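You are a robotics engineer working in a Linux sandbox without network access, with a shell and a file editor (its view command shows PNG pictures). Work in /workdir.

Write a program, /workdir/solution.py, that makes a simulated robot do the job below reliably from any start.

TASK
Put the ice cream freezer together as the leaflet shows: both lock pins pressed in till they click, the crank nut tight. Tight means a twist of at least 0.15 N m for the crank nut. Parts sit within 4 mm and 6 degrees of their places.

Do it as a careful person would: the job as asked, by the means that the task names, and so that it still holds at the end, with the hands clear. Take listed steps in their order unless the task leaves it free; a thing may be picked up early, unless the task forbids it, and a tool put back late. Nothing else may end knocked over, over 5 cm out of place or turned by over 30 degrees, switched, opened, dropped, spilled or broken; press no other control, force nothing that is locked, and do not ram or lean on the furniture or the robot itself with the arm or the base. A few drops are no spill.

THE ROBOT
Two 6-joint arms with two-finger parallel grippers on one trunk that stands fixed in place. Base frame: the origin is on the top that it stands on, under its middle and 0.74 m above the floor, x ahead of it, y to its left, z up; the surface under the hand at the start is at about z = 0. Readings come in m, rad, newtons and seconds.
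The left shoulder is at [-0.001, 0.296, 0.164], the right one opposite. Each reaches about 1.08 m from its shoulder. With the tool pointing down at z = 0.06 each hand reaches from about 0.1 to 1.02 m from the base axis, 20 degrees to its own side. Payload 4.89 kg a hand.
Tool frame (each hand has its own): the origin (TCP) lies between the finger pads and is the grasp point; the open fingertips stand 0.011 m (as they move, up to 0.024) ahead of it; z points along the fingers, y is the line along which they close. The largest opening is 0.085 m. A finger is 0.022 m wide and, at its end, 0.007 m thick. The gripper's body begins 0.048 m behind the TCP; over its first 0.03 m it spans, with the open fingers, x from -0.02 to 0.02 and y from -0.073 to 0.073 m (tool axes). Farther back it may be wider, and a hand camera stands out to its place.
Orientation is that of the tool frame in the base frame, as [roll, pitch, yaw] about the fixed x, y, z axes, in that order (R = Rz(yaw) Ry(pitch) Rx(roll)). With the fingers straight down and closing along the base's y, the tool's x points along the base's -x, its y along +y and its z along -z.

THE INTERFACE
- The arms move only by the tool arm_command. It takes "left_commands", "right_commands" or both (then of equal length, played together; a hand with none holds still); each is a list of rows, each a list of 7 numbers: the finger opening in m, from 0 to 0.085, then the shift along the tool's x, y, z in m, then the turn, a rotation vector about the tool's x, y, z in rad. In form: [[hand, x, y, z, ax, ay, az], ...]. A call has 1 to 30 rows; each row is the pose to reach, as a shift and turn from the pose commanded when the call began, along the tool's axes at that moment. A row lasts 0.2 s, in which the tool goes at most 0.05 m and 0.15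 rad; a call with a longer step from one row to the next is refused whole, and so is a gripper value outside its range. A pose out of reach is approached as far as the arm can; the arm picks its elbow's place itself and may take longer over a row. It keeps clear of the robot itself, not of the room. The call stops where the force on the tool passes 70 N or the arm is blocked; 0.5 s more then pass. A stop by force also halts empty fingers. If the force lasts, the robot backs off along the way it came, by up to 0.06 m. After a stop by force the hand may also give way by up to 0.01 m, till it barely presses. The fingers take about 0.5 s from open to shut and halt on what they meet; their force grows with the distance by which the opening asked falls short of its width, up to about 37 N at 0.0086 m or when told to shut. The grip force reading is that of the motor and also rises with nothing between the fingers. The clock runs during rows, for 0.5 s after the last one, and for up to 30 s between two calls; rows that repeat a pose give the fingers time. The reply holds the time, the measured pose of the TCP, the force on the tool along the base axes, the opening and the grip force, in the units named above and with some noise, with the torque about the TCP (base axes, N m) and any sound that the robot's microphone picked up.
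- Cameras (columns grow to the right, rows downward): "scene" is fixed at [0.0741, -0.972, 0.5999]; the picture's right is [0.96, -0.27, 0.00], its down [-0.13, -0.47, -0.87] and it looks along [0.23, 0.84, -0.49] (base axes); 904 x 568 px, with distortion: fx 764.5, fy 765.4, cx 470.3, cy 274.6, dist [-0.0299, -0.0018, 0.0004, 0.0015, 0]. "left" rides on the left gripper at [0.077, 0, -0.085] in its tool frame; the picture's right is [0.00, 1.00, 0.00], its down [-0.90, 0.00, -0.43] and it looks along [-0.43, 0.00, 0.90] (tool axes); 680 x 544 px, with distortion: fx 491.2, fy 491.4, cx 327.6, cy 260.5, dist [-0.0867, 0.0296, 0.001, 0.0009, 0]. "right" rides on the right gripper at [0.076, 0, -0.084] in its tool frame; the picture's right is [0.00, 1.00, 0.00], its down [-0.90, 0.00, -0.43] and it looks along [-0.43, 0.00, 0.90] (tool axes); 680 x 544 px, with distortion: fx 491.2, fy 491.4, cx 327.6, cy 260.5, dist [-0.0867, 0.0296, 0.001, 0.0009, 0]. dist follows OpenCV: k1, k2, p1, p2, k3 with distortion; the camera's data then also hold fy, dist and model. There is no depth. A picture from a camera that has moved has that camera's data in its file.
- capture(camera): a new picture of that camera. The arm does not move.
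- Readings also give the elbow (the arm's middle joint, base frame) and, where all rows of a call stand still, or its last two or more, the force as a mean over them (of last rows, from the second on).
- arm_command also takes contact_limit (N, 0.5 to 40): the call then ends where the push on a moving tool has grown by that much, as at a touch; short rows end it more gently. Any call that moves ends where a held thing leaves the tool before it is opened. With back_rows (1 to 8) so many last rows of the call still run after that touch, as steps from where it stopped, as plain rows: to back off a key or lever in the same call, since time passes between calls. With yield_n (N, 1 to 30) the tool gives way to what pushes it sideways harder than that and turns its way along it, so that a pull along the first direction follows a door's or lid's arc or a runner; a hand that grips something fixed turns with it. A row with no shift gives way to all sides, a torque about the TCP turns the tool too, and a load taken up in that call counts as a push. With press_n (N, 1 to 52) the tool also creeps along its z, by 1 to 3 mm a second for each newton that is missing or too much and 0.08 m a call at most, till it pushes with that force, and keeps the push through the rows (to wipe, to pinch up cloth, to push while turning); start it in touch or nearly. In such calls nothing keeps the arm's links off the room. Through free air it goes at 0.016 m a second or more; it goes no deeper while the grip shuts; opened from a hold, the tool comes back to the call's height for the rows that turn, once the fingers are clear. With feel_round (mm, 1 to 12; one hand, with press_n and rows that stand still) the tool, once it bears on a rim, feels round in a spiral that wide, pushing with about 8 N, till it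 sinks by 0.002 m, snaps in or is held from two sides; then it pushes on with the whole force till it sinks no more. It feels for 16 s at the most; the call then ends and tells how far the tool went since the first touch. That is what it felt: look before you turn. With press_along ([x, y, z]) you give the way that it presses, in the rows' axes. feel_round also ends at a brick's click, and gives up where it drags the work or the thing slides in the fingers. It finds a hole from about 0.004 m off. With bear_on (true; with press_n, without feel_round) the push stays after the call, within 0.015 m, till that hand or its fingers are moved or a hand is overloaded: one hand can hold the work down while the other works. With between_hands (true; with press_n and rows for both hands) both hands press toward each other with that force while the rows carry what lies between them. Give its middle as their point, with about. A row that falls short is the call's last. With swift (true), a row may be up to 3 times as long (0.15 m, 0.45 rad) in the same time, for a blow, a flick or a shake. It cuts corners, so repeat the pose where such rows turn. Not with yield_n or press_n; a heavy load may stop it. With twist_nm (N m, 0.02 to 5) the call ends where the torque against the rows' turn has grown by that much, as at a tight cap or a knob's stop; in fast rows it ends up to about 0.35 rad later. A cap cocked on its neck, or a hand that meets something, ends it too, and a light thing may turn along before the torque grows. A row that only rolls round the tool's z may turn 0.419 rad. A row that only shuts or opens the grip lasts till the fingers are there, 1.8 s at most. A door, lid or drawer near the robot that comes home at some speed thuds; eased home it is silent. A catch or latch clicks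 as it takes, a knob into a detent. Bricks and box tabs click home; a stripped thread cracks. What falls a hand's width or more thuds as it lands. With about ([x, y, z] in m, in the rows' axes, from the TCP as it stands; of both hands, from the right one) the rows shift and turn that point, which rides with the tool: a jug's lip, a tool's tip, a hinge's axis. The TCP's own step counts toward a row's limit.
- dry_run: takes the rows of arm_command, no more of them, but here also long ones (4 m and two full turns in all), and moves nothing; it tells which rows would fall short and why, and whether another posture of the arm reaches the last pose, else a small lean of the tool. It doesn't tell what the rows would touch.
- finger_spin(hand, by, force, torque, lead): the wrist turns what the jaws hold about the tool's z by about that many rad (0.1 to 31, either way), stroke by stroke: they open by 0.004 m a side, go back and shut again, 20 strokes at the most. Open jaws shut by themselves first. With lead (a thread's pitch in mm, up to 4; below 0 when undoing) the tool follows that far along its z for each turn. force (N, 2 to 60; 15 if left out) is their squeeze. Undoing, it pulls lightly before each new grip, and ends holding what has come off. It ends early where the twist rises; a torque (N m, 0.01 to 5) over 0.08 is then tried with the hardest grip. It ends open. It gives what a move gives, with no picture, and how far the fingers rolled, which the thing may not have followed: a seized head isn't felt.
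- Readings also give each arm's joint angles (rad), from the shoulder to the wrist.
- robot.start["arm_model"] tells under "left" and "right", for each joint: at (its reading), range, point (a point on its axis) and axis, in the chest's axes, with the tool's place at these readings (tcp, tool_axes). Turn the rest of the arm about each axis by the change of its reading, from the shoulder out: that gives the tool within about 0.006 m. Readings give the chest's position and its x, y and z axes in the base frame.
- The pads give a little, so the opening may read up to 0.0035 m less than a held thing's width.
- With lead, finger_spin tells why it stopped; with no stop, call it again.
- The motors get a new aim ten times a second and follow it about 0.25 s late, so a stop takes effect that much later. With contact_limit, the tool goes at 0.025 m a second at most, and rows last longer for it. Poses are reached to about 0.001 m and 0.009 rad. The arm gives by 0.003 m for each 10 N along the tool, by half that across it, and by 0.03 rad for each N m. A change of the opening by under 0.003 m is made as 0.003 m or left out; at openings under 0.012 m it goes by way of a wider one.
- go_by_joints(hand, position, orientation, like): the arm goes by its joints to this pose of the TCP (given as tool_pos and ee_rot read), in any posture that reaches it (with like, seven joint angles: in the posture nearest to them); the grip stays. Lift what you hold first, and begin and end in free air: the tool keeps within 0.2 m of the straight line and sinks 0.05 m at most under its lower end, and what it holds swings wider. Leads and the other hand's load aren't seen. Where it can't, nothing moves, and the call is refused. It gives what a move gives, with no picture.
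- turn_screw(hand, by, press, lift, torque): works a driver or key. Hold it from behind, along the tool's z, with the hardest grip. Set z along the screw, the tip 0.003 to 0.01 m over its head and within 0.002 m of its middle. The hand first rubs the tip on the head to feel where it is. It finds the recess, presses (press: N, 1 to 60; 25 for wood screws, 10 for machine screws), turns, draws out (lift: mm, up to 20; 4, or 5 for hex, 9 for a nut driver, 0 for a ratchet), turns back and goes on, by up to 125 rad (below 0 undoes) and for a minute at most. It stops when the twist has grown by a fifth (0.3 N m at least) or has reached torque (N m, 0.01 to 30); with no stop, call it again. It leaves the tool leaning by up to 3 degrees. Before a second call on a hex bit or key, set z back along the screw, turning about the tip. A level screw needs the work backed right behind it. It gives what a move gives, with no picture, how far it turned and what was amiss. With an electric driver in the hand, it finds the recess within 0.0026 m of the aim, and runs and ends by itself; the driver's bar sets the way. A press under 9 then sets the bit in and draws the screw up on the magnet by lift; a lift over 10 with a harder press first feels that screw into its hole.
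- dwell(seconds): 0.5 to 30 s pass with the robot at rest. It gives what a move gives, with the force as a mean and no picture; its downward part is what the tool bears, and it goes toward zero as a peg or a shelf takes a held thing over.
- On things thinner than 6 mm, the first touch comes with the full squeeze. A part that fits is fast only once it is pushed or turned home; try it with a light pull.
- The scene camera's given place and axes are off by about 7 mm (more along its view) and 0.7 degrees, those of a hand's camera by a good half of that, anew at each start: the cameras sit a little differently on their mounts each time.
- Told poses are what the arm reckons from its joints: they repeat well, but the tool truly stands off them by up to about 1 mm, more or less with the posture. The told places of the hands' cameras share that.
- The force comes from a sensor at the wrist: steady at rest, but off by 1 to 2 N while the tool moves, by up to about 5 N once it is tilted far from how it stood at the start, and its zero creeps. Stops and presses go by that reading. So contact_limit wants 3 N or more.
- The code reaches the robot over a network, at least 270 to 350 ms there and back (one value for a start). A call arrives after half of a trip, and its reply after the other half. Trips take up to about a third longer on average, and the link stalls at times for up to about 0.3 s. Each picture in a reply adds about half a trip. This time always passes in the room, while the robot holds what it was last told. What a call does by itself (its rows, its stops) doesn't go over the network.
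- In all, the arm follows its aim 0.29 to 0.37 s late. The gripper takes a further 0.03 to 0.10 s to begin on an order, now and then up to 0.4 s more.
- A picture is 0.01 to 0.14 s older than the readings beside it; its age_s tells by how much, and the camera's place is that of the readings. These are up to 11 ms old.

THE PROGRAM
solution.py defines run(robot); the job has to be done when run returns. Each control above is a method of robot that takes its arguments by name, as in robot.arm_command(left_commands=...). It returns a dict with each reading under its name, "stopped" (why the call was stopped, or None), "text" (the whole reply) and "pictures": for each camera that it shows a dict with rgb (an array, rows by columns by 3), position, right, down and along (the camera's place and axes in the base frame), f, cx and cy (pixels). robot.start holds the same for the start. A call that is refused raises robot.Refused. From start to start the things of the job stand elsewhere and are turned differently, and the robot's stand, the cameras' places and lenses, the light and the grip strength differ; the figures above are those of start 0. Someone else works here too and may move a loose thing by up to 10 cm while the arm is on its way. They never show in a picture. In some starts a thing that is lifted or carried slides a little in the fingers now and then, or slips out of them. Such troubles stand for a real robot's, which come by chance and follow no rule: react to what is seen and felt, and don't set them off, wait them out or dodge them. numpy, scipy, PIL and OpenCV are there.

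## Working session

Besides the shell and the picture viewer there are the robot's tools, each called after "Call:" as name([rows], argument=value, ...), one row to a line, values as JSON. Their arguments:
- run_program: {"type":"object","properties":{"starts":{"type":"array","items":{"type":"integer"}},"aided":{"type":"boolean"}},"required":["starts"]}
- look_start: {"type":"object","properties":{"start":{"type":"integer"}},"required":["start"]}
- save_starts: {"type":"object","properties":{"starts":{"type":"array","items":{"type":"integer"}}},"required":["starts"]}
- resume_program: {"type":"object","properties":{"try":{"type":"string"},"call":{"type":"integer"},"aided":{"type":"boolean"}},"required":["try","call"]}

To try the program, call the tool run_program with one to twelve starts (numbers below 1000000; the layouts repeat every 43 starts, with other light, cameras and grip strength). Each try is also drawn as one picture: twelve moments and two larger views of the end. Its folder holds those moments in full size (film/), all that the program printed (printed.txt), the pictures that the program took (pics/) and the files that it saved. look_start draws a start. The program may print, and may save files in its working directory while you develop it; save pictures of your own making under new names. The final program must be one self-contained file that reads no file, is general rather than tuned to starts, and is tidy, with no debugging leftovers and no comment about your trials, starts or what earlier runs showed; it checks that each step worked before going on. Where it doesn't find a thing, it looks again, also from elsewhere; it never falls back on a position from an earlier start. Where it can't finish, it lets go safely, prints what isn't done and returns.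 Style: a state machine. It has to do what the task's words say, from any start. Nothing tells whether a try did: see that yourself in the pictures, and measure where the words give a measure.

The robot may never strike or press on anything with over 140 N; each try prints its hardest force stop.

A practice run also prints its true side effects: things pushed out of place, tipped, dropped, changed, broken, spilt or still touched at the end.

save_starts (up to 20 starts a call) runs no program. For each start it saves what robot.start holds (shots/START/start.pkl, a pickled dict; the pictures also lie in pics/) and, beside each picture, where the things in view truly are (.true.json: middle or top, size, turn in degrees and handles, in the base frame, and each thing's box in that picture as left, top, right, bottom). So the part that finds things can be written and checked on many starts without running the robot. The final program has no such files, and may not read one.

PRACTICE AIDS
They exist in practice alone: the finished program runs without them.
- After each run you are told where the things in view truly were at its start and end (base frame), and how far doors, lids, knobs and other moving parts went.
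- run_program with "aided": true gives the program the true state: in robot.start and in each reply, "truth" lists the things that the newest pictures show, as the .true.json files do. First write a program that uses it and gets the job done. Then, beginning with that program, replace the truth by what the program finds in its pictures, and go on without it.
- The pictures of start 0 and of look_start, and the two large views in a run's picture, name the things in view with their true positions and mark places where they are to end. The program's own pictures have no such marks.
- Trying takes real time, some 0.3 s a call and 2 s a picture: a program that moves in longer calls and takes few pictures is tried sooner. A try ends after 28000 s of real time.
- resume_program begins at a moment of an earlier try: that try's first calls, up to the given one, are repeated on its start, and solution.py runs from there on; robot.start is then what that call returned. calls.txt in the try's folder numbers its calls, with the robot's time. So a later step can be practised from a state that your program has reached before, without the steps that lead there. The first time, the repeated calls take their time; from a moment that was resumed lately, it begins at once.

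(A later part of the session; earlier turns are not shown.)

```bash
cd /workdir && cat src/f_search.py src/g_plan.py
```

```text
# -------------------------------------------------------------- finding things

CELL = 0.004
TABLE_X, TABLE_Y = np.arange(-0.08, 0.92, CELL), np.arange(-0.72, 0.84, CELL)


def colour_maps(image):
    """How much each pixel shows each colour, judged against the table, which fills most of a picture."""
    logs = np.log(cv2.GaussianBlur(image, (0, 0), 1) + 8)
    red, green, blue = np.moveaxis(logs - np.median(logs[::4, ::4], (0, 1)), 2, 0)
    warm, cold, light = red - green, blue - green, (red + green + blue) / 3
    slope = np.hypot(*np.gradient(light))
    ruddy = ramp(warm, 0.08, 0.18) * ramp(warm, 0.6, 0.45)
    return {'green': ramp(warm, -0.12, -0.3) * ramp(cold, 0.35, 0.15),
            'blue': ramp(cold, 0.25, 0.45) * ramp(warm, -0.05, -0.2),
            'red': ramp(warm, 0.45, 0.75),
            'brass': ramp(cold, -0.28, -0.5) * ramp(warm, 0.7, 0.5),
            'wood': ruddy * ramp(cold, -0.1, -0.2),
            'brown': ruddy * ramp(cold, -0.32, -0.2),
            'dark': ramp(light, -0.3, -0.9) * ramp(np.abs(warm), 0.3, 0.15),
            'edged': ramp(cv2.GaussianBlur(slope, (0, 0), 1.5), 0.015, 0.06),
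            'table': ramp(np.abs(warm), 0.25, 0.15) * ramp(cold, 0.42, 0.3) * ramp(light, -0.9, -0.6)}


class Mosaic:
    """What some views show, laid out over the table, except for what is already accounted for."""

    def __init__(self, views):
        self.views = views
        self.colours = [colour_maps(view.image) for view in views]
        self.sights = [view.sights(4) for view in views]
        self.covered = [hidden(view.robot + view.load, view.pose[:3, 3], sights.reshape(-1, 3))
                        for view, sights in zip(views, self.sights)]
        right, self.left_end, self.front_end = self.table_ends()
        self.on_table = (((TABLE_X > -0.03) & (TABLE_X < self.front_end))[:, None]
                         & (TABLE_Y > right) & (TABLE_Y < self.left_end))

    def cover(self, solids):
        for view, sights, covered in zip(self.views, self.sights, self.covered):
            covered |= hidden(solids, view.pose[:3, 3], sights.reshape(-1, 3))

    def layer(self, colour, height):
        """How much of a colour the views show at a height over each cell; NaN where none looks."""
        cells = np.stack(np.broadcast_arrays(TABLE_X[:, None], TABLE_Y, height), -1)
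        total = weight = 0
        for view, colours, sights, covered in zip(self.views, self.colours, self.sights, self.covered):
            pixels, inside = view.project(cells)
            free = 1 - cv2.dilate(covered.reshape(sights.shape[:2]).astype(np.float32), None)
            seen = inside * sampled(free, pixels / 4)
            total, weight = total + seen * sampled(colours[colour], pixels), weight + seen
        return np.where(weight > 0.3, total / np.maximum(weight, 0.3), np.nan).astype(np.float32)

    def candidates(self, model):
        """The places and headings where the colours best suit a model, with their scores."""
        rest = model.resting(*model.rests[0])
        groups, layers = [], {}
        for name, points in model.colours.items():
            points, group = mapped(rest, points), []
            for point in points:
                key = name, round(point[2] / CELL)
                if key not in layers:
                    layer = self.layer(name.split()[-1], key[1] * CELL)
                    layer = np.nan_to_num(1 - layer, nan=0.7) if 'not' in name else np.nan_to_num(layer, nan=0.2)
                    layers[key] = np.pad(layer, 60)
                group.append((point, layers[key]))
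            groups.append(group)
        headings = np.arange(0, model.period or 0.01, 1.5 * CELL / model.radius)
        scores = np.ones((len(headings), len(TABLE_X), len(TABLE_Y)), np.float32)
        for score, angle in zip(scores, headings):
            turn = yawed(angle)[:2, :3] / CELL
            for group in groups:
                corners = [np.rint(turn @ point).astype(int) + 60 for point, _ in group]
                score *= sum(layer[i:i + len(TABLE_X), j:j + len(TABLE_Y)]
                             for (i, j), (_, layer) in zip(corners, group)) / len(group)
        scores = ndimage.gaussian_filter(scores * self.on_table, (0.5, 0.6, 0.6), mode='wrap')
        window = (2 * int(len(headings) / (model.period or 1) / 2) + 1, 7, 7)
        peaks = np.argwhere((scores == ndimage.maximum_filter(scores, window, mode='wrap'))
                            & (scores > max(0.12, 0.6 * scores.max())))
        return [(scores[k, i, j], shift(TABLE_X[i], TABLE_Y[j]) @ yawed(headings[k]) @ rest)
                for k, i, j in sorted(peaks, key=lambda peak: -scores[tuple(peak)])[:8]]

    def table_ends(self):
        """Where the table is seen to end: to the right, to the left and ahead."""
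        table = self.layer('table', 0)

        def end(strip, places, least):
            beyond = (places > least) & (np.nansum(strip, 0) <= 0.5 * np.isfinite(strip).sum(0))
            return places[beyond].min(initial=places.max())
        across = table[(TABLE_X > 0.15) & (TABLE_X < 0.7)]
        return (-end(across, -TABLE_Y, 0.5), end(across, TABLE_Y, 0.55),
                end(table[:, np.abs(TABLE_Y) < 0.5].T, TABLE_X, 0.7))


def recognise(thing, views, others, across):
    """Try every way in which a thing may lie about where it is thought to be, and keep the best.

    The way that it is thought to lie gives way only to a clearly better one.
    """
    model = thing.model
    middle = next(iter(model.colours.values())).mean(0)
    place = mapped(thing.pose, middle) * (1, 1, 0)
    floors = {0}
    for solid in others:
        top = solid.pose[2, 3] + solid.half[2]
        if solid.pose[2, 2] > 0.99 and top < 0.035 and model.radius < 0.03 \
                and solid.distance(place[None] + UP * solid.pose[2, 3])[0] < 0.008:
            floors.add(round(top / (2 * MM)) * 2 * MM)
    tries = []
    for (tilt, height), floor in itertools.product(model.rests, floors):
        lying = tilt % 180 != 0
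        spin = min(6 * MM / model.radius / DEG, 20) if model.period or lying else 0.01
        for turn in np.arange(12) * 30 * DEG if lying else {0, model.period / 2}:
            pose = yawed(heading(thing.pose) + turn) @ model.resting(tilt, height)
            trial = Thing(model, frame(place - mapped(pose, middle) * (1, 1, 0) + UP * floor) @ pose)
            favour = 1.2 if displacement(thing, trial) < 3 * MM else 1
            match = fit([trial], views, others, freedom(across, 1, 0.01, spin), 1.2)
            tries.append((match.merit * favour, match, trial))
    _, match, best = max(tries, key=lambda entry: entry[0])
    thing.pose = best.pose
    return match


def search(mosaic, model, others):
    """The thing of this model that the mosaic's views show, if there is one."""
    best, least = None, 1.65
    for score, pose in mosaic.candidates(model):
        thing = Thing(model, pose)
        quality = score + 2 * recognise(thing, mosaic.views, others, 5).trust
        if quality > least:
            best, least = thing, quality
    return best


# ------------------------------------------------------------------- planning

@dataclass(frozen=True)
class Grip:
    """Where the fingers take a part (mm)."""
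    width: float
    low: float           # the stretch of its axis that the pads may cover
    high: float
    offset: float = 0    # from the axis to the middle between the pads
    stride: float = 15   # degrees between the directions in which they may close


GRIPS = {CAN: Grip(3, 100, 128, offset=44.5), DASHER: Grip(12, 140, 184), LID: Grip(32, 13.5, 30),
         BRIDGE: Grip(50, 1.5, 18), PIN: Grip(22, 2, 15.5), BUSH: Grip(30, 12, 25),
         CRANK: Grip(25, 1.5, 14), NUT: Grip(29, 4, 22, stride=45)}


@dataclass(frozen=True)
class Step:
    """One step of the leaflet. Heights (mm) are those of the part's origin over the table."""
    model: Model
    clear: float         # from here on up it is clear of the freezer
    guide: Model         # what it meets first
    led: float           # down to here it follows the guide's axis
    base: Model          # what it ends in or on
    lowest: float        # the hand takes it down no farther
    highest: float       # and it must get at least this far
    seat: float
    along: float = 0     # its place along the bridge
    press: tuple = None  # to press it home: the fingers' opening, and the height of its face


STEPS = [Step(CAN, 200, TUB, 40, TUB, 11, 19, 16),
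         Step(DASHER, 200, CAN, 40, CAN, 15, 23, 20),
         Step(LID, 240, DASHER, 185, CAN, 131, 141, 135, press=(18, 30)),
         Step(BRIDGE, 240, TUB, 200, TUB, 171, 178.5, 176),
         Step(PIN, 226, BRIDGE, 206, TUB, 200, 208, 188, along=100, press=(0, 20)),
         Step(PIN, 226, BRIDGE, 206, TUB, 200, 208, 188, along=-100, press=(0, 20)),
         Step(BUSH, 240, DASHER, 199, BRIDGE, 184, 191.5, 180, press=(16, 23)),
         Step(CRANK, 240, DASHER, 215, DASHER, 201, 208, 205),
         Step(NUT, 240, DASHER, 232, DASHER, 221, 227.5, 219)]

HOVER = 0.075
FORK = 0.03                          # the opening with which the crank's knob is held
LOOSE = 0.04                         # the opening between strokes on the nut
REGRIP = 0.224 + fingertip(0.029)    # the tool's height for a stroke
STROKE = 135 * DEG
STEEPEST = 64 * DEG                  # the hand's greatest slant
TILTS = np.array([-45, -30, -15, 0, 15, 30, 45, 60]) * DEG


@dataclass
class Plan:
    """How to take a thing, and where it is to go."""
    cost: float
    arm: Arm
    park: np.ndarray     # the other arm's posture meanwhile
    thing: Thing
    tool: np.ndarray     # where the tool grips it
    opening: float       # of the fingers, as they come and go
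    target: np.ndarray   # the thing's pose when it is let go
    step: Step = None    # None if it is only set down elsewhere


def hand_at(place, bearing, tilt=0.0):
    """The tool pointing down, tilted about the line along which the fingers close."""
    return frame(place) @ yawed(bearing) @ pitched(tilt) @ HAND_DOWN


def risks(arm, paths, width, park, without=(), load=()):
    """What it costs in tight squeezes to take the tool along each path of poses; inf if it cannot be done."""
    paths = np.array(paths)
    joints = arm.linkage.solve(paths).reshape(*paths.shape[:2], 6)
    smooth = (np.abs(np.diff(joints, axis=1)) < 1).all((1, 2))
    joints[~smooth] = np.nan
    room, robot = arm.clearances(joints.reshape(-1, 6), width, load, without, park).reshape(
        len(paths), -1, 2).min(1).T
    costs = (2 * ramp(room, 0.009, 0.001) + 2 * ramp(robot, 0.005, -0.015)
             + 0.1 * np.abs(joints[:, 0, 5]) + ramp(np.abs(joints[:, 0, 4] - np.pi / 2), 0.7, 1.2))
    return np.where((room > 1.5 * MM) & (robot > -0.015), costs, np.inf)


def grasps(thing, opening):
    """Sets of tool poses in which the fingers fit round a thing, with a cost for slant and a shallow grip."""
    grip = GRIPS[thing.model]
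    ends = mapped(thing.pose, np.outer([grip.low, grip.high], UP) * MM)
    floor = max(min(solid.skin(0.004)[:, 2].min() for solid in thing.solids()), 0) + 1.5 * MM
    lying = abs(thing.pose[2, 2]) < 0.7
    floor = floor if lying else max(floor, ends[:, 2].min())
    balls = np.vstack([hand_balls(opening), hand_balls((grip.width + 6) * MM)])
    bearing = np.arctan2(thing.pose[1, 2], thing.pose[0, 2]) if lying else heading(thing.pose)
    middle = ends.mean(0)
    for tilt, back, roll in itertools.product(TILTS, (0, 3, 6, 9), (0, -0.2, 0.2) if lying else (0,)):
        tools = np.array([
            frame(middle) @ yawed(bearing + turn * DEG) @ frame(turn=(roll, 0, 0))
            @ hand_at((-PAD * np.sin(tilt), offset * MM, floor + PAD * abs(np.sin(tilt)) - middle[2]), 0, tilt)
            @ shift(z=-fingertip(grip.width * MM) - back * MM)
            for turn in range(0, 360, 180 if lying else grip.stride) for offset in {grip.offset, -grip.offset}])
        depth = (fingertip(grip.width * MM) - mapped(inverse(tools[0]), middle)[2]) / MM
        points = balls[:, :3] @ tools[:, :3, :3].transpose(0, 2, 1) + tools[:, None, :3, 3]
        fits = (gaps(thing.solids(), points, 0.05) - balls[:, 3]).min(1) > 1 * MM
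        if depth > 2 and fits.any():
            yield tools[fits], abs(tilt) * (0.1 if lying else 0.9) + 7 / (depth + 1) - 0.6 + 0.05 * back + 3 * abs(roll)


def approach(tool, distance=HOVER):
    """The poses on the way in along the fingers."""
    return [tool @ shift(z=-distance * share) for share in (1, 0.65, 0.35, 0.15, 0)]


def delivery(arm, park, thing, tool, opening, targets, step):
    """The cheapest target to let a thing go at, if it is gripped by this tool pose; with the cost."""
    poses, costs = targets
    grasp = inverse(thing.pose) @ tool
    if step is None and not thing.model.period:
        spin = np.arctan2(grasp[0, 1], grasp[1, 1])
        poses, costs = np.vstack([poses @ yawed(spin), poses @ yawed(spin + np.pi)]), np.tile(costs, 2)
    ends = poses @ grasp
    slants = np.arccos(np.clip(-ends[:, 2, 2], -1, 1))
    rise = (step.clear - step.seat) * MM + 0.02 if step else HOVER
    turns = np.arange(0, 230 if step and step.model is NUT else 1, 45) * DEG
    costs = np.where(slants < (STEEPEST if len(turns) == 1 else 5 * DEG), costs + 0.9 * slants ** 2, np.inf)
    tried = np.flatnonzero(np.isfinite(costs))
    if len(tried):
        paths = [[frame(UP * rise * share) @ end for share in (1, 0.6, 0.3)] + approach(end, 0.05)
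                 + [end @ yawed(turn) for turn in turns[1:]] for end in ends[tried]]
        costs[tried] += risks(arm, paths, opening, park, [thing])
    return poses[costs.argmin()], costs.min()


def plan_move(room, thing, targets, step, rank, banned):
    """The best way to bring a thing to one of some targets (poses and costs), or None.

    The idle arm takes its park of this rank. Banned lists arms with postures that have failed;
    a NaN in these stands for any angle.
    """
    parks = {arm: arm.partner.parks() for arm in room.arms}
    options = [(cost + extra + np.linalg.norm(thing.position - arm.linkage.shoulder), arm, opening, tools)
               for spare, extra in ([(0.024, 0)] if thing.model is CAN else [(0.014, 0), (0.007, 0.6)])
               for opening in [GRIPS[thing.model].width * MM + spare]
               for tools, cost in grasps(thing, opening) for arm in room.arms if len(parks[arm]) > rank]
    best, least = None, np.inf
    for cost, arm, opening, tools in sorted(options, key=lambda option: option[0]):
        if cost > least - 0.3:
            break
        park = parks[arm][rank]
        tools = tools[(tools[:, :3, 2] @ thing.pose[:3, 2] < -np.cos(STEEPEST)) | (step is None)]
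        for posture in (posture for other, posture in banned if other is arm):
            tools = tools[(np.abs(arm.linkage.solve(tools) - posture) > 0.12).any(1)]
        if not len(tools):
            continue
        paths = [approach(tool) + [frame(UP * HOVER * share) @ tool for share in (0.3, 0.6, 1)] for tool in tools]
        totals = cost + risks(arm, paths, opening, park, [thing])
        for total, tool in sorted(zip(totals, tools), key=lambda entry: entry[0])[:12 if thing.model.period else 2]:
            if total < least - 0.2:
                target, more = delivery(arm, park, thing, tool, opening, targets, step)
                if total + more < least:
                    least = total + more
                    best = Plan(least, arm, park, thing, tool, opening, target, step)
    return best


def free_places(room, thing):
    """Poses, with costs, in which a thing could be set down where it is easy to take again."""
    places = np.array([(x, y, 0.01) for x in np.arange(0.22, 0.6, 0.03) for y in np.arange(-0.46, 0.47, 0.03)])
    solids = room.obstacles([thing]) + Room.POLE
    spare = gaps(solids, places, 0.3) - thing.model.radius
    headroom = gaps(solids, places + 0.13 * UP, 0.3) - thing.model.radius
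    reach = np.min([np.linalg.norm((places - arm.linkage.shoulder)[:, :2], axis=1) for arm in room.arms], 0)
    costs = (2 * ramp(spare, 0.07, 0.02) + ramp(headroom, 0.11, 0.04) + 2 * ramp(reach, 0.36, 0.25)
             + np.linalg.norm(places - thing.position, axis=1))
    best = []
    for index in np.argsort(costs):
        if spare[index] > 0.02 and len(best) < 4 and all(
                np.linalg.norm(places[index] - places[other]) > 0.07 for other in best):
            best.append(index)
    rests = [rest for rest in thing.model.rests if rest[0] != 180]
    rest = min(rests, key=lambda rest: abs(rest[0] * DEG - lean(thing.pose)))
    poses = [shift(*places[index, :2]) @ yawed(turn * DEG) @ thing.model.resting(*rest)
             for index in best for turn in range(0, 360, 30)]
    return np.reshape(poses, (-1, 4, 4)), np.repeat(costs[best], 12)


def plan_regrasp(room, thing, targets, step, rank, banned):
    """The best way to set a thing down such that it can be fitted from there, or None."""
    poses, costs = free_places(room, thing)
    now, fallback = thing.pose, None
    for _ in range(6):
        plan = plan_move(room, thing, (poses, costs), None, rank, banned) if len(poses) else None
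        if plan is None:
            break
        thing.pose = plan.target
        sequel = plan_move(room, thing, targets, step, rank, [])
        thing.pose = now
        plan.cost += sequel.cost if sequel else 10
        fallback = min([plan, fallback or plan], key=lambda plan: plan.cost)
        if sequel and sequel.cost < 3:
            break
        costs[np.abs(poses - plan.target)[:, :, 2:].max((1, 2)) < 0.05] = np.inf
    return fallback


def bracing(room, crank):
    """How one hand can hold a crank's knob between its open fingers while the other turns the nut.

    Gives the cost, the holding arm, its tool pose, and the other tool's pose at the start of a stroke.
    """
    forks = [crank.pose @ shift(0.075, 0, 0.035) @ hand_at((0, 0, 0), np.pi + turn * DEG, tilt * DEG)
             @ shift(z=-0.012) for turn in (0, -25, 25) for tilt in (-52, -60, -45)]
    starts = [hand_at((*crank.position[:2], REGRIP), turn * DEG) for turn in range(0, 360, 15)]
    strokes = [[start @ shift(z=-0.06)] + [start @ yawed(turn) for turn in np.linspace(0, STROKE, 5)]
               for start in starts]
    best = np.inf, None, None, None
    for arm in room.arms:
        costs = risks(arm, [approach(fork) for fork in forks], FORK, arm.partner.parks()[0], [crank])
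        costs += 0.05 * np.arange(len(forks))
        for index in np.argsort(costs)[:3]:
            if costs[index] < best[0] - 0.5:
                posture = arm.linkage.solve(forks[index])[0]
                totals = costs[index] + risks(arm.partner, strokes, LOOSE, posture, room.all_of(NUT) + [crank])
                if totals.min() < best[0]:
                    best = totals.min(), arm, forks[index], starts[totals.argmin()]
    return best


def viewpoints(arm, target, distance, turn, aim=0.0):
    """Postures from which the camera sees a point from above, the straightest first.

    The hand heads about as turn says; the point appears by the angle aim above the picture's middle.
    """
    options = [(slant, way, yaw) for slant in (0, 12, 24, 36) for way in range(0, 360 if slant else 1, 45)
               for yaw in range(-180, 180, 30)]
    options.sort(key=lambda option: option[0] + 0.25 * abs(option[2]))
    eyes = np.array([frame(target) @ yawed(way * DEG) @ pitched(slant * DEG) @ shift(z=distance)
                     @ yawed(turn + (yaw - way) * DEG) @ pitched(np.pi - aim) @ yawed(np.pi / 2)
                     for slant, way, yaw in options])
    for some in np.array_split(eyes, 8):
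        postures = arm.linkage.solve(some @ inverse(CAMERA))
        clear = (arm.present_clearances(postures) >= TRAVEL_GAPS).all(1)
        for eye, posture in zip(some[clear], postures[clear]):
            robot = arm.solids(posture, camera=False) + arm.partner.solids() + Room.POLE
            if not hidden(robot, eye[:3, 3], np.array([target]))[0]:
                yield posture


def lookout(arm, target, distance, turn, things=()):
    """Of the first few viewpoints, the one that shows the most of some things past what is held."""
    def worth(entry):
        rank, posture = entry
        tool = arm.linkage.chain(posture)[0][0]
        eye = tool @ CAMERA
        solids = arm.solids(posture, camera=False) + placed(arm.load, tool) + arm.room.solids([arm.held])
        total = 0
        for thing in things:
            points = thing.outline(eye[:3, 3])[0]
            local = mapped(inverse(eye), points)
            inside = (np.abs(local[:, :2]) < local[:, 2:] * (0.62, 0.5)).all(1)
            total += np.log(5 + (inside & ~hidden(solids, eye[:3, 3], points)).sum())
        return total - 0.03 * rank
    postures = viewpoints(arm, target, distance, turn, 17 * DEG if arm.held else 0)
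    options = list(enumerate(itertools.islice(postures, 12 if things else 1)))
    if not options:
        raise NoWay(f'the {arm.name} camera has no view of a place')
    return max(options, key=worth)[1]
```

```bash
cd /workdir && sed -n 1,290p src/h_job.py
```

```text
# -------------------------------------------------------------------- the job

State = Enum('State', 'SURVEY CHOOSE PICK CARRY SET_DOWN INSERT PRESS START_NUT BRACE TIGHTEN '
                      'ALIGN RECOVER FINISH GIVE_UP END')

SEARCH_ORDER = [[LEAFLET], [TUB], [CAN], [LID], [DASHER], [HOLDER, BRIDGE, BUSH], [CRANK], [PIN], [PIN], [NUT]]
SURVEYS = [[(0.54, 0.22, 0), (0.36, 0.38, -90), (0.33, 0.10, -90)],
           [(0.16, 0.10, -90), (0.24, 0.52, -90), (0.62, 0.46, 0), (0.56, 0.0, 0)]]
PATIENCE = 16        # plans and troubles in one step before the job is given up
TOUCH = 5            # N
SNUG = 0.16          # N m that tell that the nut has come down on the crank
TWIST = 0.28         # N m to which it is tightened
CRANK_ANGLE = -52 * DEG


def raised(pose, height):
    """The same pose at another height (mm)."""
    return shift(z=height * MM - pose[2, 3]) @ pose


class Job:
    """The state machine. Each state is a method that returns the next state."""

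    def __init__(self, robot):
        self.robot = robot
        self.room = Room()
        self.arms = [Arm(robot, name, self.room) for name in ('left', 'right')]
        self.uncalibrated = {arm: [View(robot.start['pictures'][arm.name], arm)] for arm in self.arms}
        self.freezer = []       # the tub and what is in or on it
        self.done = 0           # steps of the leaflet
        self.plan = None
        self.banned = []
        self.effort = 0         # plans and troubles in the present step
        self.turner = None      # the arm that turns the nut
        self.stroke_start = None
        self.mishap = None      # the state in which the last trouble came, and that trouble

    def run(self):
        state = State.SURVEY
        while state is not State.END:
            try:
                state = getattr(self, state.name.lower())()
            except (Trouble, self.robot.Refused) as trouble:
                print(f'{state.name}: {trouble}')
                self.effort += 1
                self.mishap = state, trouble
                if state in (State.FINISH, State.GIVE_UP):
                    return
                state = State.RECOVER if self.effort < PATIENCE else State.GIVE_UP

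    @property
    def step(self):
        return STEPS[self.done]

    @property
    def carrier(self):
        return next((arm for arm in self.arms if arm.held), None)

    def part(self, model):
        return next(thing for thing in self.freezer if thing.model is model)

    def loose(self, model=None):
        return [thing for thing in self.room.things
                if thing not in self.freezer and thing.model in ([model] if model else GRIPS)]

    def on_axis(self, part, height):
        """The point at a height (mm) on the line along which the present step's part meets another."""
        side = np.sign(part.pose[:3, 0] @ self.freezer[0].pose[:3, 0])
        foot = mapped(part.pose, (side * self.step.along * MM, 0, 0))
        return foot + part.pose[:3, 2] * (height * MM - foot[2]) / part.pose[2, 2]

    def advance(self):
        print(f'{self.step.model.name}: in place')
        self.done, self.effort, self.banned = self.done + 1, 0, []
        return State.CHOOSE if self.done < len(STEPS) else State.FINISH

    # ------------------------------------------------------------------ looking

    def survey(self):
        """Look over the table with both hands, and from more places if something is not found."""
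        views = []
        for arm in self.arms:
            arm.park()
        for places in SURVEYS:
            for arm in self.arms:
                for x, y, turn in places:
                    side = arm.linkage.side
                    try:
                        arm.travel(lookout(arm, (x, y * side, 0), 0.56, turn * side * DEG))
                    except NoWay:
                        continue
                    views.append(arm.look())
                arm.park()
                if arm in self.uncalibrated:
                    calibrate(arm, [view for view in views if view.arm is arm] + self.uncalibrated.pop(arm))
            missing = self.take_stock(views)
            if not missing:
                break
            print('not found:', ', '.join(model.name for model in missing))
        if TUB in missing:
            raise Trouble('the tub is not found')
        return State.CARRY if self.carrier else State.CHOOSE

    def take_stock(self, views):
        """Find everything anew in some views; tells which of the needed things are missing."""
        room, mosaic = self.room, Mosaic(views)
        if self.freezer and fit(self.freezer, views, [], freedom(4, 0.5, 0.01, 2)).trust < 0.45:
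            moved = search(mosaic, TUB, [])
            if moved is None:
                return [TUB]
            tub = self.freezer[0].pose
            turn = wrapped(heading(moved.pose) - heading(tub), np.pi)
            for thing in self.freezer:
                thing.pose = frame(moved.position, UP * turn) @ frame(-tub[:3, 3]) @ thing.pose
        known = self.freezer + [arm.held for arm in self.arms if arm.held]
        things, spare, missing = list(known), [thing.model for thing in known], []
        others = [solid for thing in self.freezer for solid in thing.solids()]
        mosaic.cover(others)
        for group in SEARCH_ORDER:
            covered = len(others)
            for model in group:
                if model in spare:
                    spare.remove(model)
                elif thing := search(mosaic, model, others):
                    things.append(thing)
                    others += thing.solids()
                elif model is not HOLDER:
                    missing.append(model)
            mosaic.cover(others[covered:])
        room.things = things
        room.left_wall, room.front_wall = (mosaic.left_end + 0.05) / MM, (mosaic.front_end + 0.05) / MM
        room.unseen = [box(570, 790, -400, 400, 0, 275)] if LEAFLET in missing else []
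        self.freezer = self.freezer or room.all_of(TUB)
        return missing

    def confirm(self, thing, views, across):
        """Measure a loose thing again; tells whether it is still about where it was."""
        trial = copy.copy(thing)
        found = recognise(trial, views, self.room.solids([thing]), across).trust > 0.42
        if found:
            thing.pose = trial.pose
        return found

    def sight_freezer(self, views, parts=()):
        """Measure the freezer as a whole, and then some of its parts on their own."""
        room, held = self.room, [arm.held for arm in self.arms]
        trials = [copy.copy(thing) for thing in self.freezer]
        if fit(trials, views, room.solids(self.freezer + held), freedom(2, 0.7, 0.01, 0.7)).trust < 0.4:
            raise Lost('the freezer is not where it was')
        for thing, trial in zip(self.freezer, trials):
            thing.pose = trial.pose
        for thing in parts:
            fit([thing], views, room.solids([thing] + held), freedom(0.8, 0.2, 0.3 * (thing.model is DASHER), 0.2))

    def sight_held(self, view):
        """Measure how the part sits in the fingers, allowing that it may have slid."""
        arm, view = view.arm, copy.copy(view)
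        view.load = []
        pivot = mapped(arm.tool, (0, 0, fingertip(arm.width) - 0.008))
        axes = np.kron(np.eye(2), arm.tool[:3, :3])
        own_turn = np.r_[np.cross(arm.held.position - pivot, arm.held.pose[:3, 2]), arm.held.pose[:3, 2]]
        tries = []
        for slide, turn, bonus in ((0.6, 1, 0.07), (2, 4, 0.035), (6, 12, 0)):
            spread = axes @ np.diag([slide * MM, 0.25 * MM, slide * MM, 0.5 * DEG, turn * DEG, 0.3 * DEG])
            spread = np.c_[spread, own_turn * turn * DEG * bool(arm.held.model.period)]
            trial = copy.copy(arm.held)
            match = fit([trial], [view], self.room.solids([arm.held]), spread, 1.3, pivot)
            tries.append((match.trust + bonus, trial.pose))
        trust, pose = max(tries, key=lambda entry: entry[0])
        if trust > 0.42:
            arm.held.pose = pose
            arm.take(arm.held)

    # ----------------------------------------------------------------- choosing

    def targets(self):
        """The poses, with costs, in which the present step's part may be put into the freezer."""
        step, tub = self.step, self.freezer[0]
        turns = np.arange(0, 360, {BRIDGE: 180, CRANK: 30}.get(step.model, 20)) * DEG
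        turns += (CRANK_ANGLE + 3 * DEG) * (step.model is CRANK)
        poses = np.array([tub.pose @ shift(step.along * MM, 0, max(step.seat, step.lowest) * MM) @ yawed(turn)
                          for turn in turns])
        costs = np.zeros(len(poses))
        if step.model is CRANK:
            costs = np.array([min(bracing(self.room, Thing(CRANK, pose))[0], 8) for pose in poses])
            costs += 0.8 * (np.abs(wrapped(turns - CRANK_ANGLE, np.pi)) > 0.1)
        return poses, costs

    def choose(self):
        """Plan the next move: fit the part if that can be done in one go, else rearrange."""
        self.effort += 1
        if self.effort > PATIENCE:
            return State.GIVE_UP
        room, step, things = self.room, self.step, self.loose(self.step.model)
        if not things:
            raise Lost(f'the {step.model.name} is not found')
        neighbours = sorted(((min(gaps(thing.solids(), spots(other.outline(UP))).min() for thing in things), other)
                             for other in self.loose() if other not in things), key=lambda entry: entry[0])
        riders = [other for gap, other in neighbours
                  if gap < 3 * MM and spots(other.outline(UP))[:, 2].min() > 5 * MM]
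        targets = self.targets()
        for rank in range(6):
            plans = [] if riders else [plan_move(room, thing, targets, step, rank, self.banned) for thing in things]
            if not riders and not any(plan and plan.cost < 4 for plan in plans):
                regrasps = [plan_regrasp(room, thing, targets, step, rank, self.banned) for thing in things]
                plans += regrasps
            for other in riders or [other for gap, other in neighbours if gap < 0.07]:
                if not any(plans):
                    plans.append(plan_move(room, other, free_places(room, other), None, rank, self.banned))
            if any(plans):
                self.plan = min(filter(None, plans), key=lambda plan: plan.cost + (plan.step is None))
                return State.PICK
        self.banned = []
        raise Lost(f'no way is found to take the {step.model.name}')

    # ------------------------------------------------------------ moving a part

    def pick(self):
        plan = self.plan
        arm, thing, grip = plan.arm, plan.thing, GRIPS[plan.thing.model]
        planned = copy.copy(thing)
        arm.partner.travel(plan.park)
        arm.travel(lookout(arm, mapped(thing.pose, UP * grip.high * MM), 0.3, heading(plan.tool)))
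        if not self.confirm(thing, [arm.look()], 4):
            raise Lost(f'the {thing.model.name} is not where it was')
        if displacement(planned, thing) > 5 * MM:
            return State.CHOOSE
        arm.grip(plan.opening)
        arm.travel(carried(planned, thing, plan.tool) @ shift(z=-HOVER))
        if not self.confirm(thing, [arm.look()], 2) or displacement(planned, thing) > 7 * MM:
            raise Lost(f'the {thing.model.name} has moved')
        tool = carried(planned, thing, plan.tool)
        arm.settle(tool @ shift(z=-HOVER + 0.01))
        if arm.slide(tool, 0.005, contact_limit=TOUCH):
            self.banned.append((arm, arm.linkage.solve(tool)[0]))
            raise Lost(f'the fingers met something on their way to the {thing.model.name}')
        arm.settle(tool)
        arm.grip(0)
        if abs(arm.width / MM - grip.width) > (3.5 if grip.width > 5 else 2):
            arm.grip(plan.opening)
            raise Lost(f'the fingers do not hold the {thing.model.name}')
        middle = mapped(inverse(arm.tool) @ thing.pose, UP * (grip.low + grip.high) / 2 * MM)[1]
        off_centre = np.copysign(grip.offset * MM, middle) - middle
        thing.pose = frame(arm.tool[:3, 1] * off_centre) @ thing.pose
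        arm.take(thing)
        arm.slide(shift(z=HOVER) @ arm.tool, 0.012)
        return State.CARRY

    def carry(self):
        """See how the part sits in the fingers, and decide where it can go from there."""
        arm, plan = self.carrier, self.plan
        thing = arm.held
        self.sight_held(arm.look())
        for step in dict.fromkeys([plan.step, None]):
            targets = self.targets() if step else free_places(self.room, thing)
            if plan.step is None and plan.target is not None:
                targets = np.r_[[plan.target], targets[0]], np.r_[-3, targets[1]]
            target, cost = delivery(arm, arm.partner.joints, thing, arm.tool, plan.opening, targets, step)
            if np.isfinite(cost):
                plan.target, plan.step = target, step
                return State.INSERT if step else State.SET_DOWN
        raise NoWay(f'there is no place for the {thing.model.name}')

    def let_go(self, arm):
        """Open the fingers, draw them back and look at what was held."""
        arm.held = None
        arm.grip(self.plan.opening)
        arm.back_off(0.05)
        return arm.look()

    def set_down(self):
        arm, target = self.carrier, self.plan.target
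        thing = arm.held
        arm.travel(shift(z=0.05) @ target @ inverse(arm.hold))
        self.sight_held(arm.look())
        tool = target @ inverse(arm.hold)
        if arm.slide(shift(z=0.012) @ tool, 0.005, contact_limit=TOUCH):
            self.plan.target = None
            raise Lost(f'something lies where the {thing.model.name} was to be put')
        arm.slide(shift(z=-0.004) @ tool, 0.002, contact_limit=TOUCH)
        if not self.confirm(thing, [self.let_go(arm)], 5):
            raise Lost(f'the {thing.model.name} did not stay where it was put')
        return State.CHOOSE

    def insert(self):
        """Line the part up with what it goes into or onto, and lower it till it rests."""
        arm, step = self.carrier, self.step
        thing, guide, base = arm.held, self.part(step.guide), self.part(step.base)
```

```bash
cd /workdir && sed -n 290,560p src/h_job.py; cat dev/debug.py
```

```text
        thing, guide, base = arm.held, self.part(step.guide), self.part(step.base)
        parts = [part for part in dict.fromkeys([guide, base]) if part.model is not TUB]
        level = inverse(self.freezer[0].pose) @ self.plan.target

        def tool_at(part, height):
            turned = self.freezer[0].pose @ level
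            turned[:3, 3] = self.on_axis(part, height)
            return turned @ inverse(arm.hold)

        arm.travel(lookout(arm, self.on_axis(guide, step.clear - 30), self.sighting_distance(arm),
                           heading(tool_at(guide, step.clear)), [guide, base]))
        views = [arm.look()]
        self.sight_freezer(views, parts)
        arm.travel(tool_at(guide, step.clear + 10))
        for attempt in range(3):
            views[1:] = [arm.look()]
            self.sight_held(views[1])
            views[1].load = placed(arm.load, arm.tool)
            self.sight_freezer(views, parts)
            if np.linalg.norm(self.on_axis(guide, step.led) - self.on_axis(base, step.led)) > 5 * MM:
                raise Lost(f'the {guide.model.name} is not in line with the {base.model.name}')
            arm.settle(tool_at(guide, step.clear))
            for part, height in ((guide, step.led), (base, step.highest + 3), (base, step.lowest)):
                if thing.position[2] > height * MM and not self.lower(arm, tool_at(part, height), step.highest):
                    break
            if thing.position[2] < step.highest * MM:
                break
            print(f'the {thing.model.name} sticks {thing.position[2] / MM - step.seat:.0f} mm above its place')
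            arm.slide(shift(z=(step.clear + 10) * MM - thing.position[2]) @ arm.tool, 0.01)
        else:
            self.plan.step = self.plan.target = None
            raise Trouble(f'the {thing.model.name} does not go in')
        self.freezer.append(thing)
        if thing.model is NUT:
            return State.START_NUT
        view = self.let_go(arm)
        self.check_seat(thing, view)
        return State.PRESS if step.press and thing.position[2] > (step.seat + 1) * MM else self.advance()

    def sighting_distance(self, arm):
        """How far the camera must be from the freezer's top for the load to stay clear of it."""
        return 0.16 + max((solid.skin(0.02)[:, 2].max() for solid in arm.load), default=0.03)

    def lower(self, arm, tool, highest):
        """Lower what is held to a tool pose, feeling round where it catches; tells whether it got there."""
        for _ in range(2):
            far = np.linalg.norm((tool - arm.tool)[:3, 3]) > 0.05
            if not arm.slide(tool, 0.005 if far else 0.0025, contact_limit=TOUCH + 1):
                return True
            before = arm.held.position[2]
            if before < highest * MM:
                break
            down = (-arm.tool[2, :3]).tolist()
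            arm.command(arm.rows([arm.tool] * 2), press_n=9, feel_round=4, press_along=down)
            arm.relax()
            if not highest * MM < arm.held.position[2] < before - 1.5 * MM:
                break
            tool = frame((arm.tool - tool)[:3, 3] * (1, 1, 0)) @ tool
        return False

    def check_seat(self, thing, view):
        """Make sure from a picture that a part has stayed where it was let go."""
        trial = copy.copy(thing)
        spin = 2 if thing.model.period else 0.01
        match = fit([trial], [view], self.room.solids([thing]), freedom(1.5, 1, 1, spin))
        if match.count > 20 and (match.trust < 0.36 or displacement(thing, trial) > 6 * MM):
            self.freezer.remove(thing)
            raise Lost(f'the {thing.model.name} is not in its place')

    # ---------------------------------------------------------- pressing home

    def over(self, place, opening, without):
        """The handiest arm and upright tool pose that put the fingertips on a place."""
        tools = [hand_at(place + UP * fingertip(opening), turn * DEG) for turn in range(0, 360, 15)]
        options = []
        for arm in self.arms:
            costs = risks(arm, [approach(tool) for tool in tools], opening, arm.partner.parks()[0], without)
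            costs += 0.1 * np.abs([turn_of(inverse(arm.tool) @ tool)[2] for tool in tools])
            costs += arm is not self.plan.arm
            options.append((costs.min(), arm, tools[costs.argmin()]))
        cost, arm, tool = min(options, key=lambda option: option[0])
        if not np.isfinite(cost):
            raise NoWay('no hand can get over the freezer')
        arm.partner.park()
        arm.grip(opening)
        arm.travel(tool @ shift(z=-0.04))
        return arm, tool

    def press(self):
        """Press the part home with the fingertips, harder each time, till it is down at its seat."""
        step, thing = self.step, self.freezer[-1]
        opening, face = step.press[0] * MM, step.press[1] * MM
        arm, tool = self.over(thing.position + UP * face, opening, [thing, self.part(DASHER)])
        seat = (step.seat * MM + face) + fingertip(opening)
        goal = shift(z=seat - 0.002 - tool[2, 3]) @ tool
        arm.settle(tool @ shift(z=-0.008))
        if not arm.slide(goal, 0.002, contact_limit=TOUCH):
            raise Trouble(f'the fingers do not find the {thing.model.name}')
        clicked = False
        for force in (28, 28, 38, 50):
            reply = arm.command(arm.rows([arm.tool] * 10), press_n=force)
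            clicked |= bool(reply.get('heard'))
            proud = arm.tool[2, 3] - seat
            if proud < (2 if clicked else 0.8) * MM:
                break
        arm.relax()
        thing.pose = raised(thing.pose, step.seat + max(proud / MM, 0))
        arm.back_off(0.05)
        if proud > 2 * MM:
            raise Trouble(f'the {thing.model.name} stays {proud / MM:.0f} mm proud')
        return self.advance()

    # ------------------------------------------------------------------ the nut

    def stroke(self, arm, angle, **options):
        """Turn the nut in the fingers while pressing on it, which keeps the dasher from turning along."""
        shares = np.r_[0, 0, np.linspace(0, 1, int(np.ceil(angle / 0.35)) + 1), 1, 1]
        return arm.command([[0.0, 0, 0, 0, 0, 0, angle * share] for share in shares], press_n=11, **options)

    def start_nut(self):
        """Give the nut its first turn, so that it is safe to let go."""
        arm = self.carrier
        arm.held = None
        self.stroke(arm, 225 * DEG, twist_nm=SNUG)
        arm.relax()
        self.let_go(arm)
        return State.BRACE

    def sight_crank(self, arm):
        """Measure where the crank points and how high the nut stands."""
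        crank, nut = self.part(CRANK), self.part(NUT)
        arm.travel(lookout(arm, crank.position, 0.28, heading(arm.tool)))
        views, others = [arm.look()], self.room.solids([crank, nut])
        tries = [Thing(CRANK, frame(crank.position) @ yawed(turn * DEG)) for turn in range(0, 360, 10)]
        crank.pose = max(tries, key=lambda trial: fit(
            [trial], views, others + nut.solids(), freedom(0.5, 1, 2, 4)).merit).pose
        if fit([nut], views, others + crank.solids(), freedom(1, 3, 0.01, 12)).trust < 0.42:
            self.freezer.remove(nut)
            raise Lost('the nut is not on the shaft')

    def brace(self):
        """Put one hand's open fingers round the crank's knob."""
        crank, arm = self.part(CRANK), self.plan.arm
        arm.partner.park()
        self.sight_crank(arm)
        _, helper, fork, self.stroke_start = bracing(self.room, crank)
        if helper is None:
            raise NoWay('no hand can get at the crank')
        self.turner = helper.partner
        self.turner.park()
        helper.grip(FORK)
        helper.travel(fork @ shift(z=-HOVER))
        planned = copy.copy(crank)
        fit([crank], [helper.look()], self.room.solids([crank]), freedom(1, 1, 0.5, 1))
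        fork = carried(planned, crank, fork)
        helper.settle(fork @ shift(z=-HOVER + 0.01))
        if helper.slide(fork, 0.005, contact_limit=TOUCH):
            raise Trouble("the fingers do not get round the crank's knob")
        return State.TIGHTEN

    def reach_nut(self, turn=0.0):
        """Put the turning hand's open fingers round the nut, this far into a stroke; gives that pose."""
        arm, nut, tool = self.turner, self.part(NUT), self.stroke_start @ yawed(turn)
        arm.grip(LOOSE)
        arm.travel(tool @ shift(z=-0.06))
        fit([nut], [arm.look()], self.room.solids([nut]), freedom(1, 0.5, 0.01, 12))
        tool[:2, 3] = nut.position[:2]
        arm.settle(tool @ shift(z=-0.05))
        if arm.slide(tool, 0.005, contact_limit=TOUCH):
            raise Trouble('the fingers do not get round the nut')
        arm.settle(tool)
        return tool

    def tighten(self):
        """Run the nut down in quick strokes; once it is snug, go on in small steps till it bears the twist."""
        arm, nut, start = self.turner, self.part(NUT), self.reach_nut()
        snug = False
        for _ in range(24):
            zero = arm.torque[2]
            arm.grip(0)
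            if abs(arm.width / MM - GRIPS[NUT].width) > 3.5:
                raise Lost('the fingers do not hold the nut')
            for _ in range(15 if snug else 1):
                reply = self.stroke(arm, STROKE / 15) if snug else self.stroke(arm, STROKE, twist_nm=SNUG)
                twist = arm.torque[2] - zero
                if twist > TWIST:
                    break
            give = arm.force[2] / STIFFNESS
            arm.grip(LOOSE)
            if snug and twist > TWIST:
                print(f'crank nut: tightened with {twist:.2f} N m')
                nut.pose = raised(nut.pose, self.step.seat)
                arm.roll(0, give)
                return State.ALIGN
            snug = bool(reply['stopped']) or twist > SNUG / 2
            arm.roll(turn_of(inverse(arm.tool) @ start)[2], give)
            arm.settle(start, 0.8 * MM)
        raise Trouble('the nut does not get tight')

    def align(self):
        """Check that the nut is right down, and turn the crank by it to where the leaflet shows it."""
        arm, crank, nut = self.turner, self.part(CRANK), self.part(NUT)
        arm.back_off(0.05)
        fit([nut], [arm.look()], self.room.solids([nut]), freedom(0.4, 3, 0.01, 12))
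        if nut.position[2] / MM > self.step.seat + 3.5:
            raise Trouble('the nut is tight before it is down')
        arm.partner.back_off(HOVER)
        arm.partner.park()
        for _ in range(3):
            self.sight_crank(arm)
            miss = wrapped(heading(crank.pose) - heading(self.freezer[0].pose) - CRANK_ANGLE, np.pi)
            if abs(miss) < 3 * DEG:
                break
            self.reach_nut(max(-miss, 0))
            arm.grip(0)
            arm.roll(miss, twist_nm=SNUG / 2)
            arm.grip(LOOSE)
            arm.back_off(0.05)
        return self.advance()

    # ------------------------------------------------- troubles, and the end

    def withdraw(self):
        """Take the hands out of wherever they are, lifting what they hold."""
        for arm in sorted(self.arms, key=lambda arm: arm.tool[2, 2]):
            arm.relax()
            if arm.held and abs(arm.width / MM - GRIPS[arm.held.model].width) > 5:
                arm.held = None
            if not arm.held and arm.opening == 0 and arm.width > 2 * MM:
                arm.grip(min(arm.width + 0.012, OPEN))
            for _ in range(5):
                if arm.present_clearances(arm.joints[None])[0, 0] > 0.012:
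                    break
                arm.slide(shift(z=0.04) @ arm.tool if arm.held else arm.tool @ shift(z=-0.04), 0.01)

    def recover(self):
        state, trouble = self.mishap
        self.withdraw()
        if len(self.freezer) > self.done + 1:
            return State.BRACE if self.step.model is NUT else State.PRESS
        if isinstance(trouble, NoWay) and state is State.PICK and not self.carrier:
            self.banned.append((self.plan.arm, np.r_[self.plan.arm.linkage.solve(self.plan.tool)[0, :5], np.nan]))
            return State.CHOOSE
        return State.SURVEY

    def finish(self):
        self.withdraw()
        for arm in self.arms:
            arm.park()
        if self.done == len(STEPS):
            print('The freezer is put together.')
        return State.END

    def give_up(self):
        """Put down what is held, clear the hands and say what is left."""
        print('Not done:', ', '.join(step.model.name for step in STEPS[self.done:]))
        self.withdraw()
        if self.carrier:
            self.plan.step = self.plan.target = None
            self.carry()
            self.set_down()
        return State.FINISH


def run(robot):
    Job(robot).run()


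# ===== debug wrapper (dev builds only) =====
import time as _time, pickle as _pickle
_NAMES={'freezer tub':TUB,'cream can':CAN,'dasher':DASHER,'can lid':LID,'freezer bridge':BRIDGE,'bearing bush':BUSH,'lock pin':PIN,'freezer crank':CRANK,'crank nut':NUT,'leaflet':LEAFLET,'pin holder':HOLDER}
_MID={TUB:93.5,CAN:64,DASHER:104,LID:15,BRIDGE:9,BUSH:11.5,PIN:-2.5,CRANK:26,NUT:12,LEAFLET:133,HOLDER:15}
class _Rob:
    def __init__(s,r): s.r=r; s.start=r.start; s.Refused=r.Refused; s.n=0; s.truth=[]; s.t=0
    def __getattr__(s,k):
        def f(**kw):
            s.n+=1; r=getattr(s.r,k)(**kw)
            if k=='dry_run' and 'every row is in reach' not in r['text']: print(f'   #{s.n} dry',r['text'][:420].replace('\n',' '))
            if k=='capture': s.truth=r.get('truth',[])
            if k=='arm_command':
                s.t=r['time_s']; h='left' if 'left_commands' in kw else 'right'; o={a:b for a,b in kw.items() if 'commands' not in a and a!='press_along'}
                if r['stopped'] or r.get('heard') or 'press_n' in o:
                    print(f"   #{s.n} {h[0]} {o} z{r[h+'_tool_pos'][2]*1e3:.1f} F{r[h+'_ft_force']} Tz{r[h+'_torque'][2]} w{r[h+'_width']} {r.get('heard') or ''} {(r['stopped'] or '')[11:95].replace('the force on the tool changed by as much as was asked','touch')}")
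            return r
        return f
def _err(job,th):
    c=mapped(th.pose,(.0373*(th.model is CRANK),0,_MID[th.model]*MM)); ts=[t for t in job.robot.truth if _NAMES.get(t['name']) is th.model]
    if not ts: return f'{th.model.name[-4:]}:?t{lean(th.pose)/DEG:.1f}'
    t=min(ts,key=lambda t:np.linalg.norm(c-t['centre'])); e=(c-t['centre'])*1e3
    y=f" y{wrapped(heading(th.pose)-t['yaw']*DEG,th.model.period)/DEG:.1f}" if th.model.period>1 else ''
    return f"{th.model.name[-4:]}:({e[0]:.1f},{e[1]:.1f},{e[2]:.1f}) t{lean(th.pose)/DEG:.1f}/{t['tilt']}{y}"
_last=[]; PATIENCE=6
_fit=fit
def fit(*a,**k):
    m=_fit(*a,**k); _last.append(m); return m
def _wrap(name,after):
    old=getattr(Job,name)
    def f(self,*a,**k):
        _last.clear(); pre=self.carrier.hold.copy() if self.carrier else None
        try: return old(self,*a,**k)
        finally: print(f'   #{self.robot.n} {name}',after(self,pre,*a))
    setattr(Job,name,f)
_ms=lambda ms:' '.join(f'{m.share:.2f}/{m.count}' for m in ms)
def _dh(j,pre):
    d=j.carrier.hold@inverse(pre); return f'd{((j.carrier.hold-pre)[:3,3]*1e3).round(1)} r{(turn_of(d)/DEG).round(1)}'
_wrap('confirm',lambda j,pre,th,*a:_err(j,th)+' '+_ms([max(_last,key=lambda m:m.merit)]))
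_wrap('sight_held',lambda j,pre,v:_err(j,j.carrier.held)+' '+_ms(_last)+' '+_dh(j,pre))
_wrap('sight_freezer',lambda j,pre,v,parts=():' '.join(_err(j,t) for t in [j.freezer[0],*parts])+' '+_ms(_last))
_wrap('check_seat',lambda j,pre,th,v:_err(j,th)+f' z{th.position[2]*1e3:.1f} '+_ms(_last))
_wrap('sight_crank',lambda j,pre,a:' '.join(_err(j,t) for t in j.freezer[-2:])+f' z{j.freezer[-1].position[2]*1e3:.1f} '+_ms(_last[-1:]))
def _state(name):
    old=getattr(Job,name)
    def f(self):
        t=_time.process_time(); n=self.robot.n
        if name=='choose': _save(self)
        if name=='recover' and self.mishap[0].name in('TIGHTEN','ALIGN'): raise SystemExit('stop')
        try: return old(self)
        finally:
            p=self.plan; x=''
            if name in('choose','carry') and p:
                end=p.target@inverse(p.thing.pose)@(p.tool if name=='choose' else p.arm.tool); tl=lambda T: round(np.arctan2(T[2,0],-T[2,2])/DEG)
                x=f"{p.thing.model.name} {p.arm.name[0]}{'' if p.step else '*'} {tl(p.tool)}>{tl(end)} c{p.cost:.1f} at {p.thing.position.round(3)}"
            if name=='align': x=_err(self,self.freezer[-1])
            print(f'[{name} #{n}-{self.robot.n} t{self.robot.t:.0f} cpu{_time.process_time()-t:.0f}] {x}')
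            _dump(self,name)
    setattr(Job,name,f)
_LOOKS=[]
def _dump(j,name):
    _pickle.dump(({k:v for k,v in j.robot.start.items() if k!='pictures'},_LOOKS),open('looks.pkl','wb'))
_look=Arm.look
def look(self):
    v=_look(self); R=self.room
    _LOOKS.append(dict(n=self.robot.n,arm=self.name,tool=v.tool,lens=v.lens,dist=v.distortion,mount=self.mount,truth=self.robot.truth,
        arms={a.name:(a.tool,a.joints,a.width) for a in R.arms},held=R.things.index(self.held) if self.held else None,
        things=[(t.model.name,t.pose.copy()) for t in R.things]))
    return v
Arm.look=look
for _s in State:
    if _s is not State.END: _state(_s.name.lower())
_STATES={}
def _save(j):
    R=j.room
    _STATES[j.robot.n]=dict(start={k:v for k,v in j.robot.start.items() if k not in('pictures','truth')},done=j.done,walls=(R.left_wall,R.front_wall),
        things=[(t.model.name,t.pose.copy()) for t in R.things],freezer=[R.things.index(t) for t in j.freezer],arms=[(a.mount,a.opening) for a in j.arms])
    _pickle.dump(_STATES,open('states.pkl','wb'))
_RESUME=None
def run(robot):
    rob=_Rob(robot)
    if _RESUME is None: return Job(rob).run()
    n,S=_pickle.loads(bytes.fromhex(_RESUME)); rob.n=n
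    rob.start={**S['start'],**rob.dwell(seconds=.5)}; rob.start['pictures']={h:rob.capture(camera=h)['pictures'][h] for h in('left','right')}
    j=Job(rob); R=j.room; M={m.name:m for m in _NAMES.values()}; j.uncalibrated={}; j.done=S['done']; R.left_wall,R.front_wall=S['walls']; R.unseen=[]
    R.things=[Thing(M[a],b) for a,b in S['things']]; j.freezer=[R.things[i] for i in S['freezer']]
    for a,(m,o) in zip(j.arms,S['arms']): a.mount,a.opening=m,o
    first=[True]; old=j.survey
    j.survey=lambda: State.CHOOSE if first and first.pop() else old()
    j.run()
```

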